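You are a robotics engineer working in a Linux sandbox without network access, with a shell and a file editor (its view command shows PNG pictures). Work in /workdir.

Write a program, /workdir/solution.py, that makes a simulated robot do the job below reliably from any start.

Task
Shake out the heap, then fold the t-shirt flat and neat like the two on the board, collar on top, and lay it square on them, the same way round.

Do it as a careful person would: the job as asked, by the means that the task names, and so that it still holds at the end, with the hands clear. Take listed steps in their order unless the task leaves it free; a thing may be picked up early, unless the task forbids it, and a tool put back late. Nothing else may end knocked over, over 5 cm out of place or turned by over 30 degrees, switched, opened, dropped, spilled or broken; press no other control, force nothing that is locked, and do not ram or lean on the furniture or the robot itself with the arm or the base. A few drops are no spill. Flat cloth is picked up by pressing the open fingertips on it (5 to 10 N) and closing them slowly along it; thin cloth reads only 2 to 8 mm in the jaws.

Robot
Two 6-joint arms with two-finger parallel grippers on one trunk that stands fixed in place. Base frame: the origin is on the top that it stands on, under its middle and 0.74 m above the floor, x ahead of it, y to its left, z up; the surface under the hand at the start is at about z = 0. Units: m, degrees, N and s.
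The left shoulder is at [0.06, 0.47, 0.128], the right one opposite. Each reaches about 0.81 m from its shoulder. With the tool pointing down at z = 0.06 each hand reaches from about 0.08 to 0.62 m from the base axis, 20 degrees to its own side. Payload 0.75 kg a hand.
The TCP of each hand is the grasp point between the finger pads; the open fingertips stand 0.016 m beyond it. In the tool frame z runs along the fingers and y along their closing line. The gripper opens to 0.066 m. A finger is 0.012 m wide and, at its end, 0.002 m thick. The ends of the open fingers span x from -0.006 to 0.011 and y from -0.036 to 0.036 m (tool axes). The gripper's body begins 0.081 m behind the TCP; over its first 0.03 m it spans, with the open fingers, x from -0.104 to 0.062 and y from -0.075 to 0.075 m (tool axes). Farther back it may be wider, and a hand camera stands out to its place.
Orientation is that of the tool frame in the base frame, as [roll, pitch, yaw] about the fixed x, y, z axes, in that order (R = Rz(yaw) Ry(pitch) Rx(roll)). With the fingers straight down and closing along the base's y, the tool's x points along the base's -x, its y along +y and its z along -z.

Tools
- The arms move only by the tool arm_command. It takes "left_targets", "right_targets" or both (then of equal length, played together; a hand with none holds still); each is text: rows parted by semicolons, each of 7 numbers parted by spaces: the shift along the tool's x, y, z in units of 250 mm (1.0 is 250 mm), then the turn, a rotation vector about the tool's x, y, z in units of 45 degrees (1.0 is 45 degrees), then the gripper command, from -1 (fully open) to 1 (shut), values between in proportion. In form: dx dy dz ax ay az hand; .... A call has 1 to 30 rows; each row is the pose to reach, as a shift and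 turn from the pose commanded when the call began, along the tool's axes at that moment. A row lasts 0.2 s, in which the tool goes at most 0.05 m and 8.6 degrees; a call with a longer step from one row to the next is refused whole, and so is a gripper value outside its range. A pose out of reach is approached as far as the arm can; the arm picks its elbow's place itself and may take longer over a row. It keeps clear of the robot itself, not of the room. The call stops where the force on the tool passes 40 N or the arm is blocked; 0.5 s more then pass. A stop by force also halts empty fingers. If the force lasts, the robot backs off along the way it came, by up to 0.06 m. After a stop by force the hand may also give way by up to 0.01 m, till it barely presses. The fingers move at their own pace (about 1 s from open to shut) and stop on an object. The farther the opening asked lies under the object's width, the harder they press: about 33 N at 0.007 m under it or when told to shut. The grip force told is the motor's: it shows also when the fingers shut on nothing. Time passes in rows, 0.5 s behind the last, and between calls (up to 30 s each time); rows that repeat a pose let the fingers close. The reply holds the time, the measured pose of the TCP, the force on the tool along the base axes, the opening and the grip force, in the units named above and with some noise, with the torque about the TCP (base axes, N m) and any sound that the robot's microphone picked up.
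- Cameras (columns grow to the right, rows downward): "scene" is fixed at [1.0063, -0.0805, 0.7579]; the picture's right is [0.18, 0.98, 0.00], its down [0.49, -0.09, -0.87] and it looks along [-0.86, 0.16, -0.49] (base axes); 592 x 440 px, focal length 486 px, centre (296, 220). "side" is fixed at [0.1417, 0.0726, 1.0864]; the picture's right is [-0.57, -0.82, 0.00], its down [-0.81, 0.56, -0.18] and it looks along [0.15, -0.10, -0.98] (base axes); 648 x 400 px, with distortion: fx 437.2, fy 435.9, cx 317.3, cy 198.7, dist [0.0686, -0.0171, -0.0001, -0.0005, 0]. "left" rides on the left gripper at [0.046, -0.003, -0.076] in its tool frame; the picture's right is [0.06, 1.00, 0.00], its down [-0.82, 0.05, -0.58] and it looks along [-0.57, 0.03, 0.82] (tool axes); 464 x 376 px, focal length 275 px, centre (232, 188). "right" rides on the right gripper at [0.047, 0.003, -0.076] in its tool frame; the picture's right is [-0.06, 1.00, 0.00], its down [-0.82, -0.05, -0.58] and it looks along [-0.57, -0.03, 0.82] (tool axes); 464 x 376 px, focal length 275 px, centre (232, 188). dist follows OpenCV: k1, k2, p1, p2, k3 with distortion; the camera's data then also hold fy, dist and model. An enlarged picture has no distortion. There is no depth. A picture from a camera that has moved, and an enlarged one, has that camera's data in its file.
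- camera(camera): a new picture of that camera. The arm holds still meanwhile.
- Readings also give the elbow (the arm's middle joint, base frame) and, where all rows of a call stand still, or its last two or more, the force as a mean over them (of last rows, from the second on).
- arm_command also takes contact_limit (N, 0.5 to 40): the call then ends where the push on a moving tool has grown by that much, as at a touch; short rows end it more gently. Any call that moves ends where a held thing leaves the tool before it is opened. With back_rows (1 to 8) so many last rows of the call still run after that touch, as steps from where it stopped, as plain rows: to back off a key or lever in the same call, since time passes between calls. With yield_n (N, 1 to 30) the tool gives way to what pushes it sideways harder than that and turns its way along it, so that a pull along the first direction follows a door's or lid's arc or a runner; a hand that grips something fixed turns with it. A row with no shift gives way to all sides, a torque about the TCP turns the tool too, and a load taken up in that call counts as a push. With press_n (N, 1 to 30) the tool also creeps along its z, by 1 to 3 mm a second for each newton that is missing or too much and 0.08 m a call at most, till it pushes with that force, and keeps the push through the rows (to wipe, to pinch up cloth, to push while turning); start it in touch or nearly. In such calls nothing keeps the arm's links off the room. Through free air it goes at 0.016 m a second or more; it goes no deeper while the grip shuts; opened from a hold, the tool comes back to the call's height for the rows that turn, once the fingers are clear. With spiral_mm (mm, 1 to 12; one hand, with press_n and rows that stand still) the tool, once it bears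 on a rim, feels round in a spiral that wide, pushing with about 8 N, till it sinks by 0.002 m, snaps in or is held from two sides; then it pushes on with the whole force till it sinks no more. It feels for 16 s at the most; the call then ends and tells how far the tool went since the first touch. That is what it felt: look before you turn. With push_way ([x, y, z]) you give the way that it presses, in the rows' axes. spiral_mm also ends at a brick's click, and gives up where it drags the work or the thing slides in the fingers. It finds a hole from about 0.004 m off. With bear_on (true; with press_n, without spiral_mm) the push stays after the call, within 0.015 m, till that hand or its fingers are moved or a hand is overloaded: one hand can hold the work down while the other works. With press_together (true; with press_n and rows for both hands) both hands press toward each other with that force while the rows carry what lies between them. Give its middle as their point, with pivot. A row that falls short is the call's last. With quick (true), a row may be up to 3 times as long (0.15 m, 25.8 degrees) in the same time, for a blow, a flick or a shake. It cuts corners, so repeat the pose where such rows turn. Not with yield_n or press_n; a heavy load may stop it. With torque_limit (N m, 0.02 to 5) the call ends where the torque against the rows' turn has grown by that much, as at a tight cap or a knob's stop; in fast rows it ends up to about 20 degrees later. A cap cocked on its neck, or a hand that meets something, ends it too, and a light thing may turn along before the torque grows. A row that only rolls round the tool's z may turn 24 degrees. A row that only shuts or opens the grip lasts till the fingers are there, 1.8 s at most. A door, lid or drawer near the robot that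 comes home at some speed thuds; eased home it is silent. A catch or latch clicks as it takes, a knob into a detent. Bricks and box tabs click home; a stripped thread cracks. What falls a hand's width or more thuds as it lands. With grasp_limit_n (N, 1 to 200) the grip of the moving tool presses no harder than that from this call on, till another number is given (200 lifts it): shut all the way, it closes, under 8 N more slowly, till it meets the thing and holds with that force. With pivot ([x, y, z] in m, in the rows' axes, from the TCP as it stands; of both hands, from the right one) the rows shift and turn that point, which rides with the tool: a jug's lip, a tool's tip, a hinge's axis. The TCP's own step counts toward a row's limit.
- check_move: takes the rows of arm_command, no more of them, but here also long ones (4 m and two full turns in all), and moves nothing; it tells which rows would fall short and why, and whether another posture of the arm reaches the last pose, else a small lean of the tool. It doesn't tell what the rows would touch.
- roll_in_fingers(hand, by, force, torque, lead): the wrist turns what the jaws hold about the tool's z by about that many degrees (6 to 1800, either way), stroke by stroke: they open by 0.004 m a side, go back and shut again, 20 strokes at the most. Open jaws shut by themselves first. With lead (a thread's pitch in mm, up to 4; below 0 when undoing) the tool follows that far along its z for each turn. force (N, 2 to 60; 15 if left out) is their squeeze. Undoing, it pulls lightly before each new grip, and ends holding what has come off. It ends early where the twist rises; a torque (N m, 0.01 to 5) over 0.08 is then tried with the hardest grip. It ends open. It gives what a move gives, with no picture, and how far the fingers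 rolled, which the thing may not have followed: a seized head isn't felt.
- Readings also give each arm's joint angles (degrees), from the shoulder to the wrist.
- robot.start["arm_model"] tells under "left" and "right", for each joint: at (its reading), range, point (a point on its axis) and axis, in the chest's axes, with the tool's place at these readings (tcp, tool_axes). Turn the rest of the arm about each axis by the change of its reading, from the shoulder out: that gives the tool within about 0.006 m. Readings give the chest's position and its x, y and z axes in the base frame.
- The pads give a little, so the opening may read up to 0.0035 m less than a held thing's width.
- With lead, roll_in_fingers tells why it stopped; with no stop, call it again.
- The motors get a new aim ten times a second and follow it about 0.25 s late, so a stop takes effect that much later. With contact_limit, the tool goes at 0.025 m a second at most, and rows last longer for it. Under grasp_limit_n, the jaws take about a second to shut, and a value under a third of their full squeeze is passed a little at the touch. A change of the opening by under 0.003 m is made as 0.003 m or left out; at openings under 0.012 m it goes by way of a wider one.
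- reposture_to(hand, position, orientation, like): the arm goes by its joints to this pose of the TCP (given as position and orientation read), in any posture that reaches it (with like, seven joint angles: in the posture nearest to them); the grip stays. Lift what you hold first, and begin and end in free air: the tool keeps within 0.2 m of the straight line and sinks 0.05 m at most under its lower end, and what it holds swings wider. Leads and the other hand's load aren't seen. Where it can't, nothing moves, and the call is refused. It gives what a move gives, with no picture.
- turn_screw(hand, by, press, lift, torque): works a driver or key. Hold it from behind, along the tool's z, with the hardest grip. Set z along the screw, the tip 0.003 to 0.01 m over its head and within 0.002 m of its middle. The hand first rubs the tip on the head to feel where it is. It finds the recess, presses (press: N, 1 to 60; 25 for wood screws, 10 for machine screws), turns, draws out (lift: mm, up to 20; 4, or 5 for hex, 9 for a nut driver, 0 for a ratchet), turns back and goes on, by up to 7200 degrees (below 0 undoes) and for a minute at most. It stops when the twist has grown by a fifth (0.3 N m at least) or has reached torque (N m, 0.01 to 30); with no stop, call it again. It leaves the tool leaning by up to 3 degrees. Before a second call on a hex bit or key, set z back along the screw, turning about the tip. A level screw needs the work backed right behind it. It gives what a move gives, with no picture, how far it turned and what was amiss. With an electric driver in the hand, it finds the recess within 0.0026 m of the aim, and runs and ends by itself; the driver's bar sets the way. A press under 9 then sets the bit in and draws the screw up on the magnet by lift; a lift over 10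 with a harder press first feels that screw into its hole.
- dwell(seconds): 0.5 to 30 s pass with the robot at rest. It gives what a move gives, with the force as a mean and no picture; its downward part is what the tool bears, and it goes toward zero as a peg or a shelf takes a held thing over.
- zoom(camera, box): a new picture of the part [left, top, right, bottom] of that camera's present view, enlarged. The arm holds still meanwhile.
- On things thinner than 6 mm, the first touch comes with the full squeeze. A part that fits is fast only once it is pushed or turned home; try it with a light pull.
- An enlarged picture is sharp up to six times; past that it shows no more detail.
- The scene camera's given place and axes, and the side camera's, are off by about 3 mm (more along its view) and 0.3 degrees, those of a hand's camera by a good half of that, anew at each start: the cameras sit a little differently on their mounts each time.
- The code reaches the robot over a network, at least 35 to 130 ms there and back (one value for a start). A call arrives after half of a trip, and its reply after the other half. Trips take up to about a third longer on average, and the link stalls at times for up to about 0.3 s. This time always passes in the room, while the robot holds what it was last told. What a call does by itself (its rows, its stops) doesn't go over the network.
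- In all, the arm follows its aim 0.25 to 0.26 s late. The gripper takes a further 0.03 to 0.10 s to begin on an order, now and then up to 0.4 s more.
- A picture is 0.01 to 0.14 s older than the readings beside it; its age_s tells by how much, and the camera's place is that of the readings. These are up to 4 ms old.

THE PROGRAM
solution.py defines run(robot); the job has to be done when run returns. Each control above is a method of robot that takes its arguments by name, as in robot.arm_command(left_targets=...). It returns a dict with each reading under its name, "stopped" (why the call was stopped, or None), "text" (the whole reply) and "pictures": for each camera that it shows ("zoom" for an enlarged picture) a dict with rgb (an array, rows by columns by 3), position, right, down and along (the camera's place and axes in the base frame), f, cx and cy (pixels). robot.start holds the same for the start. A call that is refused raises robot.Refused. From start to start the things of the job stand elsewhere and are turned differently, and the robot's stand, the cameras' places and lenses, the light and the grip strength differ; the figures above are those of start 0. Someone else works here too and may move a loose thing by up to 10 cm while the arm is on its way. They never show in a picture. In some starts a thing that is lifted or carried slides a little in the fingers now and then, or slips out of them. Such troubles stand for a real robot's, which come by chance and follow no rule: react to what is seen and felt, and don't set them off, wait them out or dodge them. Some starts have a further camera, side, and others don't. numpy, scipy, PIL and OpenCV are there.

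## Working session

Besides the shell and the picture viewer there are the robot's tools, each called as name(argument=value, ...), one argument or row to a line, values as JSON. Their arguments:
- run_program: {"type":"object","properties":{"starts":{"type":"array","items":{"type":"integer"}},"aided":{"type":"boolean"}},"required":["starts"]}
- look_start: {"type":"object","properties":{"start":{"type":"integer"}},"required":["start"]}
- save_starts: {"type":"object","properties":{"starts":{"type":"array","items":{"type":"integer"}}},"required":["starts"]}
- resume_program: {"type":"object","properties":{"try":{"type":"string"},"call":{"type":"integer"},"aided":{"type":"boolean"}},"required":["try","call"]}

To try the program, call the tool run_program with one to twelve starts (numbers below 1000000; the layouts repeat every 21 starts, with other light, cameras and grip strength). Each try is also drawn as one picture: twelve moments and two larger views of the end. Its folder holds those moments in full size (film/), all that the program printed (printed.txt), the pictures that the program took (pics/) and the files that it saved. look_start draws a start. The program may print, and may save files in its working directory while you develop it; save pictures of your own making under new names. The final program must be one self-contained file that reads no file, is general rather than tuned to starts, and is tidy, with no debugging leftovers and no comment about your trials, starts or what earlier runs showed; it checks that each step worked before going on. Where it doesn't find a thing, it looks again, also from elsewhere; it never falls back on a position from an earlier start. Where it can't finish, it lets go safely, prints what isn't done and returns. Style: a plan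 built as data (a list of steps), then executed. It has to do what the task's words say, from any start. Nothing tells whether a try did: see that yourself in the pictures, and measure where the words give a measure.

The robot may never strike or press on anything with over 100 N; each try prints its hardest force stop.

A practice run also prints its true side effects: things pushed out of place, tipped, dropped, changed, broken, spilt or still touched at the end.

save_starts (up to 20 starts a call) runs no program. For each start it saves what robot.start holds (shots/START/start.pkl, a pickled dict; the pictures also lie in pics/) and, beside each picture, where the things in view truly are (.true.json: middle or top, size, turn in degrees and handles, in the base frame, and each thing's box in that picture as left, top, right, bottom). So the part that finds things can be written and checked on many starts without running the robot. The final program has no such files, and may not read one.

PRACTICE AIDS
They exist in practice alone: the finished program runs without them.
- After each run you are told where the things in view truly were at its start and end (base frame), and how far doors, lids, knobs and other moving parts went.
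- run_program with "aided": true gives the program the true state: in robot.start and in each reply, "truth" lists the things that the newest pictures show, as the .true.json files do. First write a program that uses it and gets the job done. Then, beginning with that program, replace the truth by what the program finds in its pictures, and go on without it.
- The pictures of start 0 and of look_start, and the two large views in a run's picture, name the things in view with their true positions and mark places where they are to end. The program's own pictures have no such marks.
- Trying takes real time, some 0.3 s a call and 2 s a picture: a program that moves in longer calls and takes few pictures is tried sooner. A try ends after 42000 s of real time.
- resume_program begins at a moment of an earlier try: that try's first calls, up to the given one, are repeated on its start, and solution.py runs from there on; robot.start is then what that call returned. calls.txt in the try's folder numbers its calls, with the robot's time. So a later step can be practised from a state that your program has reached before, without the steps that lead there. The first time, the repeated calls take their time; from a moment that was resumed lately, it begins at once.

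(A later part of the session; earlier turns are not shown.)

View /workdir/tmp/o.png

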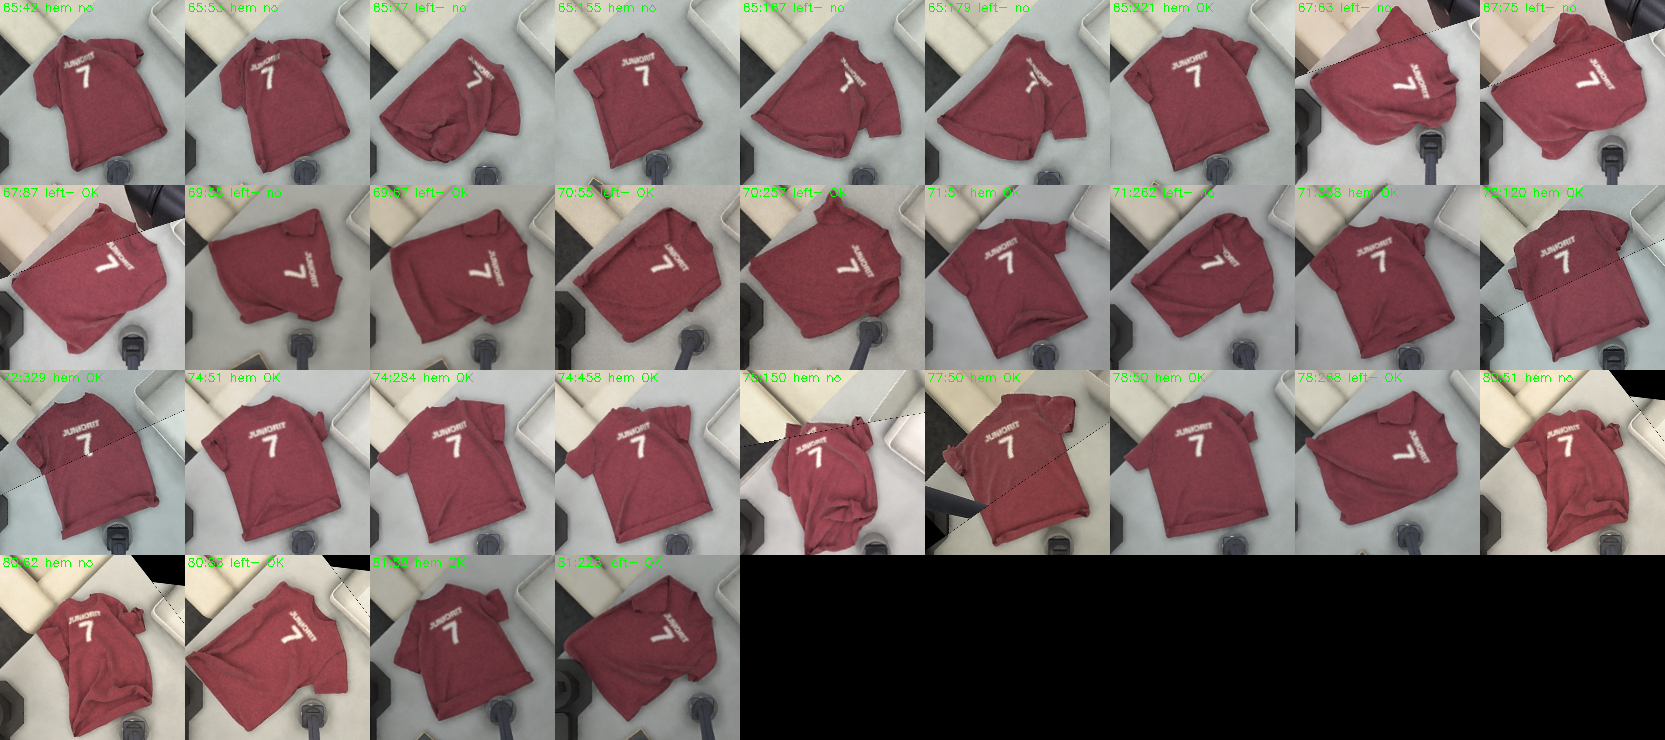

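```bash
cd /workdir; ls; wc -l src/*
```

```text
dev
hist
pics
runs
shots
sim
solution.py
src
src_v1
src_v3
src_v4
src_v5
src_v6
start0
tmp
  163 src/a_base.py
  219 src/b_arms.py
  148 src/c_eyes.py
  122 src/d_shape.py
  225 src/e_hands.py
  225 src/f_board.py
  335 src/g_job.py
 1437 total
```

```bash
cd /workdir; cat src/g_job.py
```

```text
HANG, STRETCH, LEAN_BACK = 0.28, 0.006, 18  # how high and how taut the shirt hangs from its middle, and how the fingers lean
DRAW = (0.31, 0.26), (0.24, 0.235), (0.05, 0.05), (0, 0.025)  # the way down from there, as t and height: the hem trails before it settles
# The way of the hands over the pile, as s and height: down and across, then back over the first layer.
FORTH = (0.08, 0.365), (-0.1075, 0.2)
BACK = (-0.05, 0.125), (0, 0.06), (0.0825, 0.022)
PATS = (0.08, -0.085), (-0.08, -0.085), (-0.08, 0), (-0.08, 0.07), (0.08, 0.07), (0.08, 0)
LAYS, BLIND_LAYS = 16, 8  # the shirt is shaken out afresh after so many lays, or so many in a row that do not open it


def cheapest_of(plans, complaint='there is no way to take hold of the shirt'):
    """Of the plans that can be made, the one that costs least. Each is a planner with its arguments, and tells its cost first."""
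    made = []
    for planner, *arguments in plans:
        with contextlib.suppress(Trouble):
            made.append(planner(*arguments))
    require(made, complaint)
    return min(made, key=lambda plan: plan[0])[1:]


class Job:
    """The steps of the job. Each checks its result and raises Trouble if it falls short."""

    def __init__(self, robot):
        self.arms = Arms(robot)
        self.eyes = Eyes(robot, self.arms)
        self.hands = Hands(self.arms, self.eyes)
        self.board = Board(self.arms, self.eyes, self.hands)
        self.missed, self.laid = [], []

    def look(self, height=0.005):
        self.hands.park()
        self.view = self.eyes.look(height)
        return self.view

    def survey(self):
        self.hands.park()
        self.eyes.survey()
        self.sites = Sites(self.eyes)
        self.runway, self.berth, self.pocket = self.sites.runway(), self.sites.berth(), self.sites.pocket()

    def pinch(self, poses):
        """Pinch, and remember where that fails."""
        try:
            self.hands.pinch(poses, self.view)
        except Miss:
            self.missed += [p[:2] for hand, p in poses.items() if not self.arms.holds(hand)]
            raise

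    def misses_at(self, *places):
        return sum(distance(missed, place) < 0.012 or 0.5 * (distance(missed, place) < 0.03) for missed in self.missed for place in places)

    def repeats(self, *kinds):
        """How many lays in a row were lately of these kinds."""
        return len(list(itertools.takewhile(kinds.__contains__, reversed(self.laid))))

    def hangs(self):
        return any(self.arms.aim[hand][Z] > 0.12 for hand in self.hands.holding())

    def pick_up(self):
        """Take the shirt with one hand: by a corner, or else anywhere on the free table."""
        def plan(hand, tip):
            place = tip.grip + 0.015 * np.asarray(tip.inward)
            poses, cost = self.hands.pinches({hand: (place, tip.inward)})
            return cost / 10 - tip.boldness + self.misses_at(place) + distance(place, SHOULDER[hand][:2]), poses

        view = self.look()
        depth = np.minimum(view.depth, view.room)
        require(depth.max() > 0.008, 'the shirt is not on the table')
        corners = [*tips(view), Tip(GRID.reshape(-1, 2)[depth.argmax()], (1, 0))]
        self.pinch(*cheapest_of(itertools.product([plan], HANDS, corners)))

    def trail(self, hand):
        """Shake the shirt in one hand and trail it along the table."""
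        self.hands.park([other(hand)])
        lane = self.sites.lane(hand)
        self.hands.hoist({hand: raised(lane.place((0, TRAIL - 0.1)), TRAIL + 0.13)})
        self.hands.carry([stop({hand: raised(lane.place((0, TRAIL)), TRAIL + 0.03)}, 0.4), stop({hand: raised(lane.origin, 0.07)}, 0.3)])
        self.view, self.unseen, self.laid = self.eyes.look(), None, []

    def shake_out(self):
        """Shake the shirt out. If it had to be picked up, do so again by the corner that hung lowest."""
        if self.hangs():
            return self.trail(self.hands.holding()[0])
        self.pick_up()
        holder, = self.hands.holding()
        self.trail(holder)
        with contextlib.suppress(Miss):
            self.pinch(cheapest_of(self.corner_plans([holder]))[0])
            self.trail(other(holder))

    def lay(self, kind, landing, width, drop, tail=1, expected=None):
        """Hang the shirt from both hands, that far apart, shake it, and draw it onto the table. It hangs that far down,
        must not touch too soon, and trails from the landing along t or, with a tail of -1, against it."""
        def aloft(height):
            shifts = itertools.product(np.arange(-0.1, 0.11, 0.02), np.arange(0, 0.3, 0.01), (0, -12, -24))
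            for aside, short, turn in sorted(shifts, key=lambda shift: np.abs(shift) @ (1.5, 1, 0.002)):
                frame = Frame(landing.place((aside, tail * (0.44 - short))), landing.angle + turn)
                there = abreast(frame, width, 0, height)
                reached = all(distance(p, SHOULDER[hand]) < 0.765 and distance(p[:2], SHOULDER[hand][:2]) > 0.23 for hand, p in there.items())
                ahead = frame.local((0, 0))[1] < -0.035
                if reached and ahead and lookup(self.eyes.sweep, frame.place(lattice(0.15, 0.01, 0.05))).min() > -0.025:
                    return there, 0.44 - short
            raise Trouble('there is no room to hang the shirt')

        landing = landing or self.sites.landing(width)
        self.unseen, self.expected, self.missed = landing.local(GRID)[..., 1] * tail < 0.02, expected, []
        self.laid.append(kind)
        self.hands.hoist(aloft(max(drop + 0.04, 0.47))[0])
        start, travel = aloft(drop + 0.02)
        above = abreast(landing, width, 0, max(drop - 1.05 * travel, 0.06))
        ends = abreast(landing, width, 0, 0.03 if tail > 0 else 0.055)
        self.hands.carry([stop(start, 0.3, line_turn(self.arms.aim, start)), stop(above, 0.25, line_turn(start, above)), stop(ends, 0.2)])

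    def hold(self, places, ways, ends, leeway=90):
        """The pinches for the hands that are given a way of closing, and their cost. Both go on from their places to their ends."""
        require(all(lookup(self.eyes.room, places[hand]) > 0.005 for hand in ways), 'those places are not on the free table')
        turn = line_turn(places, ends)
        require(abs(turn) < 125, 'the arms would cross')
        targets = {hand: (places[hand], way) for hand, way in ways.items()}
        return self.hands.pinches(targets, ends, turn, leeway, kept=[hand for hand in HANDS if hand not in ways])

    def by_corners(self, *corners):
        """Plan to lay the shirt out from a corner for each hand; a hand that is given none keeps its hold. The hem is best:
        two of its corners, or one with the nearer of the two that are held. Else corners far apart are good."""
        taken = {hand: tip for hand, tip in zip(HANDS, corners) if tip}
        places = {hand: taken[hand].grip if hand in taken else self.arms.aim[hand][:2] for hand in HANDS}
        apart = min(distance(*places.values()), 0.52)
        require(taken and apart > 0.15, 'the corners are too close')
        if len(taken) == 1:
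            (free, tip), = taken.items()
            hem = tip.is_hem and self.arms.holds(free) and apart < min(distance(self.arms.aim[free][:2], tip.grip), 0.37)
        else:
            hem = span_hem(self.view, *corners)
        width = HEM_HOLD if hem else min(round(apart + 0.05, 2), 0.43)
        poses, cost = self.hold(places, {hand: tip.inward for hand, tip in taken.items()}, abreast(self.runway, width, 0, 0))
        cost = cost / 20 - np.mean([tip.boldness + 0.3 * tip.is_square - self.misses_at(tip.grip) for tip in taken.values()])
        if hem:
            expected = Frame(self.runway.place((0, -SIDE_GRIPS[0, 1])), self.runway.angle)
            return cost - 1.5 - len(taken) / 2 + self.repeats('hem'), poses, ('hem', self.runway, width, 0.46, 1, expected)
        cost += 0.5 * any(tip.is_hem for tip in taken.values()) * (len(self.hands.holding()) == 2)
        return cost - 2 * apart + 0.3 * len(taken), poses, ('blind', None, width, 0.39 if apart > 0.42 else 0.49)

    def corner_plans(self, holding):
        corners = [tip for tip in tips(self.view) if all(distance(tip.grip, self.arms.aim[hand][:2]) > 0.1 for hand in holding)][:6]
        pairs = [pair for pair in itertools.permutations(corners, 2) if not holding or len(holding) == 2 and span_hem(self.view, *pair)]
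        pairs += [(None, tip) if hand == 'left' else (tip, None) for hand in holding for tip in corners]
        return [(self.by_corners, *pair) for pair in pairs]

    def by_side(self, side, inboard):
        """Plan to lay the open shirt in the berth from one of its sides, so that it ends face up. The sleeve on that side
        falls over the front. Drawn away from the mast, that is the left one, which does no harm."""
        tail, width = side if self.shirt.face_up else -side, SIDE_HOLD + 0.25 * inboard
        landing = Frame(self.berth.place((0.14 * tail, SIDE_GRIPS[:, 1].mean())), self.berth.angle + 90)
        places = dict(zip(HANDS, self.shirt.side_grips(side, inboard)))
        poses, cost = self.hold(places, dict.fromkeys(HANDS, self.shirt.axes[0]), abreast(landing, width, 0, 0))
        cost = cost / 20 + 5 * inboard + self.misses_at(*places.values())
        kind, drop, worth = ('left', 0.33, 4.5) if tail < 0 else ('right', 0.38, 3.9)
        return cost - worth + self.repeats('left', 'right'), poses, (kind, landing, width, drop, tail, self.berth)

    def by_middle(self):
        """The line of the cross fold, the pinches at its ends and the slack between them, if the shirt lies face up and
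        flat enough. The more often it has been laid, the less is asked."""
        def plan(*insets):
            places = {hand: fold.place((s, 0)) for hand, s in zip(HANDS, (far + insets[0], near - insets[1]))}
            poses, cost = self.hold(places, dict.fromkeys(HANDS, fold.axes[1]), abreast(self.pocket, 2 * SIDE, 0, 0), 0)
            return cost + 40 * sum(insets) + 2 * self.misses_at(*places.values()), fold, poses, np.clip(2 * SIDE - near + far, 0, 0.02)

        shirt, grace = self.shirt, 0.005 * min(len(self.laid) - self.laid.count('blind'), 4)
        require(shirt and area(self.view.marks) > 0.7 * PRINT_AREA and not self.repeats('right'), 'the shirt does not lie open and face up')
        name = lettering(shirt.marks, shirt.angle)
        foot = np.percentile(name.local(shirt.marks)[:, 1], 2)
        require(abs(wrap(name.angle - shirt.angle)) < 13 and abs(foot + PRINT_HEIGHT) < 0.011, 'the front of the shirt is wrinkled')
        fold = Frame(name.place((0, foot - FOOT + CROSS_FOLD)), name.angle)
        hem, top = borders(self.view, fold, 1, (-0.08, 0.08)) + CROSS_FOLD
        far, near = np.median(borders(self.view, fold, 0, -np.arange(0.01, 0.07, 0.01)), 1).clip(-SIDE - 0.01, SIDE + 0.01)
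        require(hem.max() < HEM + 0.055 + grace and top.min() > COLLAR - 0.05 - grace and near - far > 0.32 - grace, 'the shirt does not lie flat')
        return cheapest_of(itertools.product([plan], *[(0.022, 0.036, 0.05)] * 2))

    def find_shirt(self):
        """Look at the shirt. If it lies open, with its collar away from the left arm, let go of it for a clear view."""
        self.hands.park([hand for hand in HANDS if not self.arms.holds(hand)])
        self.view, self.shirt = self.eyes.look(), None
        if self.unseen is not None:
            fits = (Shirt(self.view, near, self.unseen) for near in dict.fromkeys((self.expected, None)))
            self.shirt = next((fit for fit in fits if fit.is_open() and abs(wrap(fit.angle + 30)) < 85), None)
        if self.shirt and self.hands.holding():
            self.hands.park()
            self.find_shirt()

    def next_lay(self):
        """The best pinches for another lay, and how to lay the shirt from them."""
        sides = list(itertools.product([self.by_side], (-1, 1), (0, 0.04, 0.08))) if self.shirt else []
        return cheapest_of(sides + self.corner_plans(self.hands.holding()))

    def spread(self):
        """Lay the shirt out by ever better grips, till it lies face up and can be taken by its middle."""
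        ropes = 0
        for count in itertools.count():
            require(not self.hangs(), 'the shirt hangs from a hand')
            self.find_shirt()
            with contextlib.suppress(Trouble):
                return self.by_middle()
            ropes = ropes + 1 if area(self.view.cloth) < 0.05 and self.unseen is not None else 0
            require(ropes < 2, 'the shirt is twisted')
            poses, how = self.next_lay()
            require(count < LAYS and (how[0] != 'blind' or self.repeats('blind') < BLIND_LAYS), 'the shirt does not come to lie flat')
            with contextlib.suppress(Miss, Slip):
                self.pinch(poses)
                self.lay(*how)

    def fold_across(self):
        """Hang the shirt from its middle and draw it down with the hem half underneath."""
        def across(frame, t, z):
            return abreast(Frame(frame.place((grips.mean(), 0)), frame.angle), np.ptp(grips) + slack + STRETCH, t, z)

        self.hands.park()
        self.find_shirt()
        fold, poses, slack = self.by_middle()
        self.pinch(poses)
        grips, back = fold.local([poses[hand][:2] for hand in HANDS])[:, 0], LEAN_BACK * self.pocket.axes[1]
        self.hands.carry([stop(across(fold, 0, HANG), 0.2), stop(across(self.pocket, DRAW[0][0], HANG), 0.2, wrap(self.pocket.angle - fold.angle))])
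        self.hands.carry([stop(across(self.pocket, t, z), 0.15, point=back) for t, z in DRAW], exact=True)

    def measure_piece(self):
        """Find the doubled shirt: its length, and its frame, which begins at the fold and runs through the print."""
        view, lines = self.look(0.008), np.arange(-0.05, 0.111, 0.01)
        require(area(view.marks) > 0.75 * PRINT_AREA, 'the front of the shirt does not show')
        name = lettering(GRID[view.marks], self.pocket.angle)
        skew = np.degrees(np.polyfit(lines, borders(view, name, 1, lines)[0], 1)[0])
        frame = Frame(name.origin, name.angle + skew / 2)
        fold, top = borders(view, frame, 1, (-0.055, 0.055)).mean(1)
        self.piece, self.length = Frame(frame.place((0, fold)), frame.angle), top - fold
        require(abs(self.length - FOLDED[1]) < 0.022 and abs(skew) < 10, 'the shirt is not doubled square')
        require(borders(view, self.piece, 0, FOLD_GRIPS)[1].min() > SIDE_FOLD + 0.025, 'the side of the shirt is not spread')

    def fetch(self):
        """Bring the board to where both hands reach it."""
        self.board.find()
        self.board.home = self.board.home or self.eyes.pile
        edge = outline(self.view.cloth)[::10]
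        self.board.bring(BAY, 0.018, 8, edge[distance(edge, BAY.origin) < 0.22])

    def fold_sides(self):
        """Hang the doubled shirt from the line of its right fold, lay it to and fro on the pile, and pat its edges down."""
        def over(s, z):
            return lengthwise(pile, s, FOLD_GRIPS - self.length / 2 + (-STRETCH / 4, STRETCH / 4), PILE_TOP + z)

        def plan(*signs):
            places = lengthwise(piece, SIDE_FOLD, FOLD_GRIPS, 0)
            poses, cost = self.hands.pinches({hand: (places[hand], sign * piece.axes[0]) for hand, sign in zip(HANDS, signs)}, leeway=45, flips=[0])
            return cost + self.hands.route(lift + forth + back, poses)[1], poses

        self.measure_piece()
        pile, piece = self.eyes.pile, self.piece
        lift = [stop(lengthwise(piece, 0.07, FOLD_GRIPS, 0.2), 0.25), stop(lengthwise(piece, 0.05, FOLD_GRIPS, 0.46), 0.25),
                stop(over(0.08, 0.42), 0.2, wrap(pile.angle - piece.angle))]
        forth, back = ([stop(over(s, z), 0.15) for s, z in way] for way in (FORTH, BACK))
        self.pinch(*cheapest_of(itertools.product([plan], (1, -1), (1, -1))))
        self.board.top = PILE_TOP + THICKNESS
        self.hands.carry(lift)
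        self.hands.carry(forth, exact=True)
        self.hands.carry(back, exact=True)
        self.hands.park(['right'])
        self.board.pat(PATS)

    def inspect(self):
        """See from above that the shirt lies smooth and square on the pile."""
        shown, offset, turn, jutting = self.board.judge()
        require(jutting < 0.04, 'cloth juts out of the pile')
        require(shown > 0.75 * PRINT_AREA and abs(offset).max() < 0.027 and abs(turn) < 14, 'the shirt does not lie square')

    def put_back(self):
        if self.board.home:
            self.board.bring(self.board.home, 0.028, 16)

    def put_down(self):
        """Let the shirt down onto the free table."""
        hand, spot = self.hands.holding()[0], self.pocket.place((0.06, 0.1))
        self.hands.park([other(hand)])
        self.hands.hoist({hand: raised(spot, 0.55)})
        self.hands.carry([stop({hand: raised(spot, 0.1)}, 0.4)])

    def make_room(self):
        """After a mishap at the pile, get the shirt off it and the board back to its place."""
        if self.board.top > PILE_TOP:
            with contextlib.suppress(Trouble):
                if not self.hands.holding():
                    self.pick_up()
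            if not self.hands.holding():
                pile = self.eyes.pile
                self.hands.park()
                self.hands.pinch(self.hands.pinches({'left': (pile.origin, pile.axes[0])}, surface=PILE_TOP + 0.006)[0], None)
            self.put_down()
            self.board.top = PILE_TOP
        if self.board.home:
            self.board.track(self.eyes.pile)
            self.put_back()

    def withdraw(self):
        """Leave things safe, however far the job has got."""
        for action in [self.put_down] * self.hangs() + [self.hands.park, self.put_back, self.hands.park]:
            with contextlib.suppress(Trouble):
                action()


# The steps: what each does, how, and the step to go back to if it goes wrong. After a mere miss a step is begun again.
PLAN = [('look the table over', Job.survey, Job.survey),
        ('make room', Job.make_room, Job.make_room),
        ('shake out the heap', Job.shake_out, Job.shake_out),
        ('spread the shirt', Job.spread, Job.shake_out),
        ('fold the shirt across', Job.fold_across, Job.spread),
        ('check the cross fold', Job.measure_piece, Job.shake_out),
        ('fetch the board', Job.fetch, Job.fetch),
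        ('fold the sides under on the pile', Job.fold_sides, Job.make_room),
        ('check the shirt on the pile', Job.inspect, Job.make_room),
        ('put the board back', Job.put_back, Job.put_back)]
SETBACKS, PATIENCE = 20, 650  # after so many setbacks or seconds, nothing is begun again


def run(robot):
    job, steps, index, setbacks = Job(robot), [step for _, step, _ in PLAN], 0, 0
    while index < len(PLAN):
        name, step, fallback = PLAN[index]
        try:
            step(job)
            index += 1
        except Trouble as trouble:
            print(f'Could not {name}: {trouble}.')
            setbacks += 1
            if setbacks > SETBACKS or job.arms.reading['time_s'] > PATIENCE:
                break
            if not isinstance(trouble, Miss):
                index = steps.index(fallback)
    job.withdraw()
    print('Not done: ' + ', '.join(name for name, *_ in PLAN[index:]) + '.' if index < len(PLAN) else 'Done.')
```

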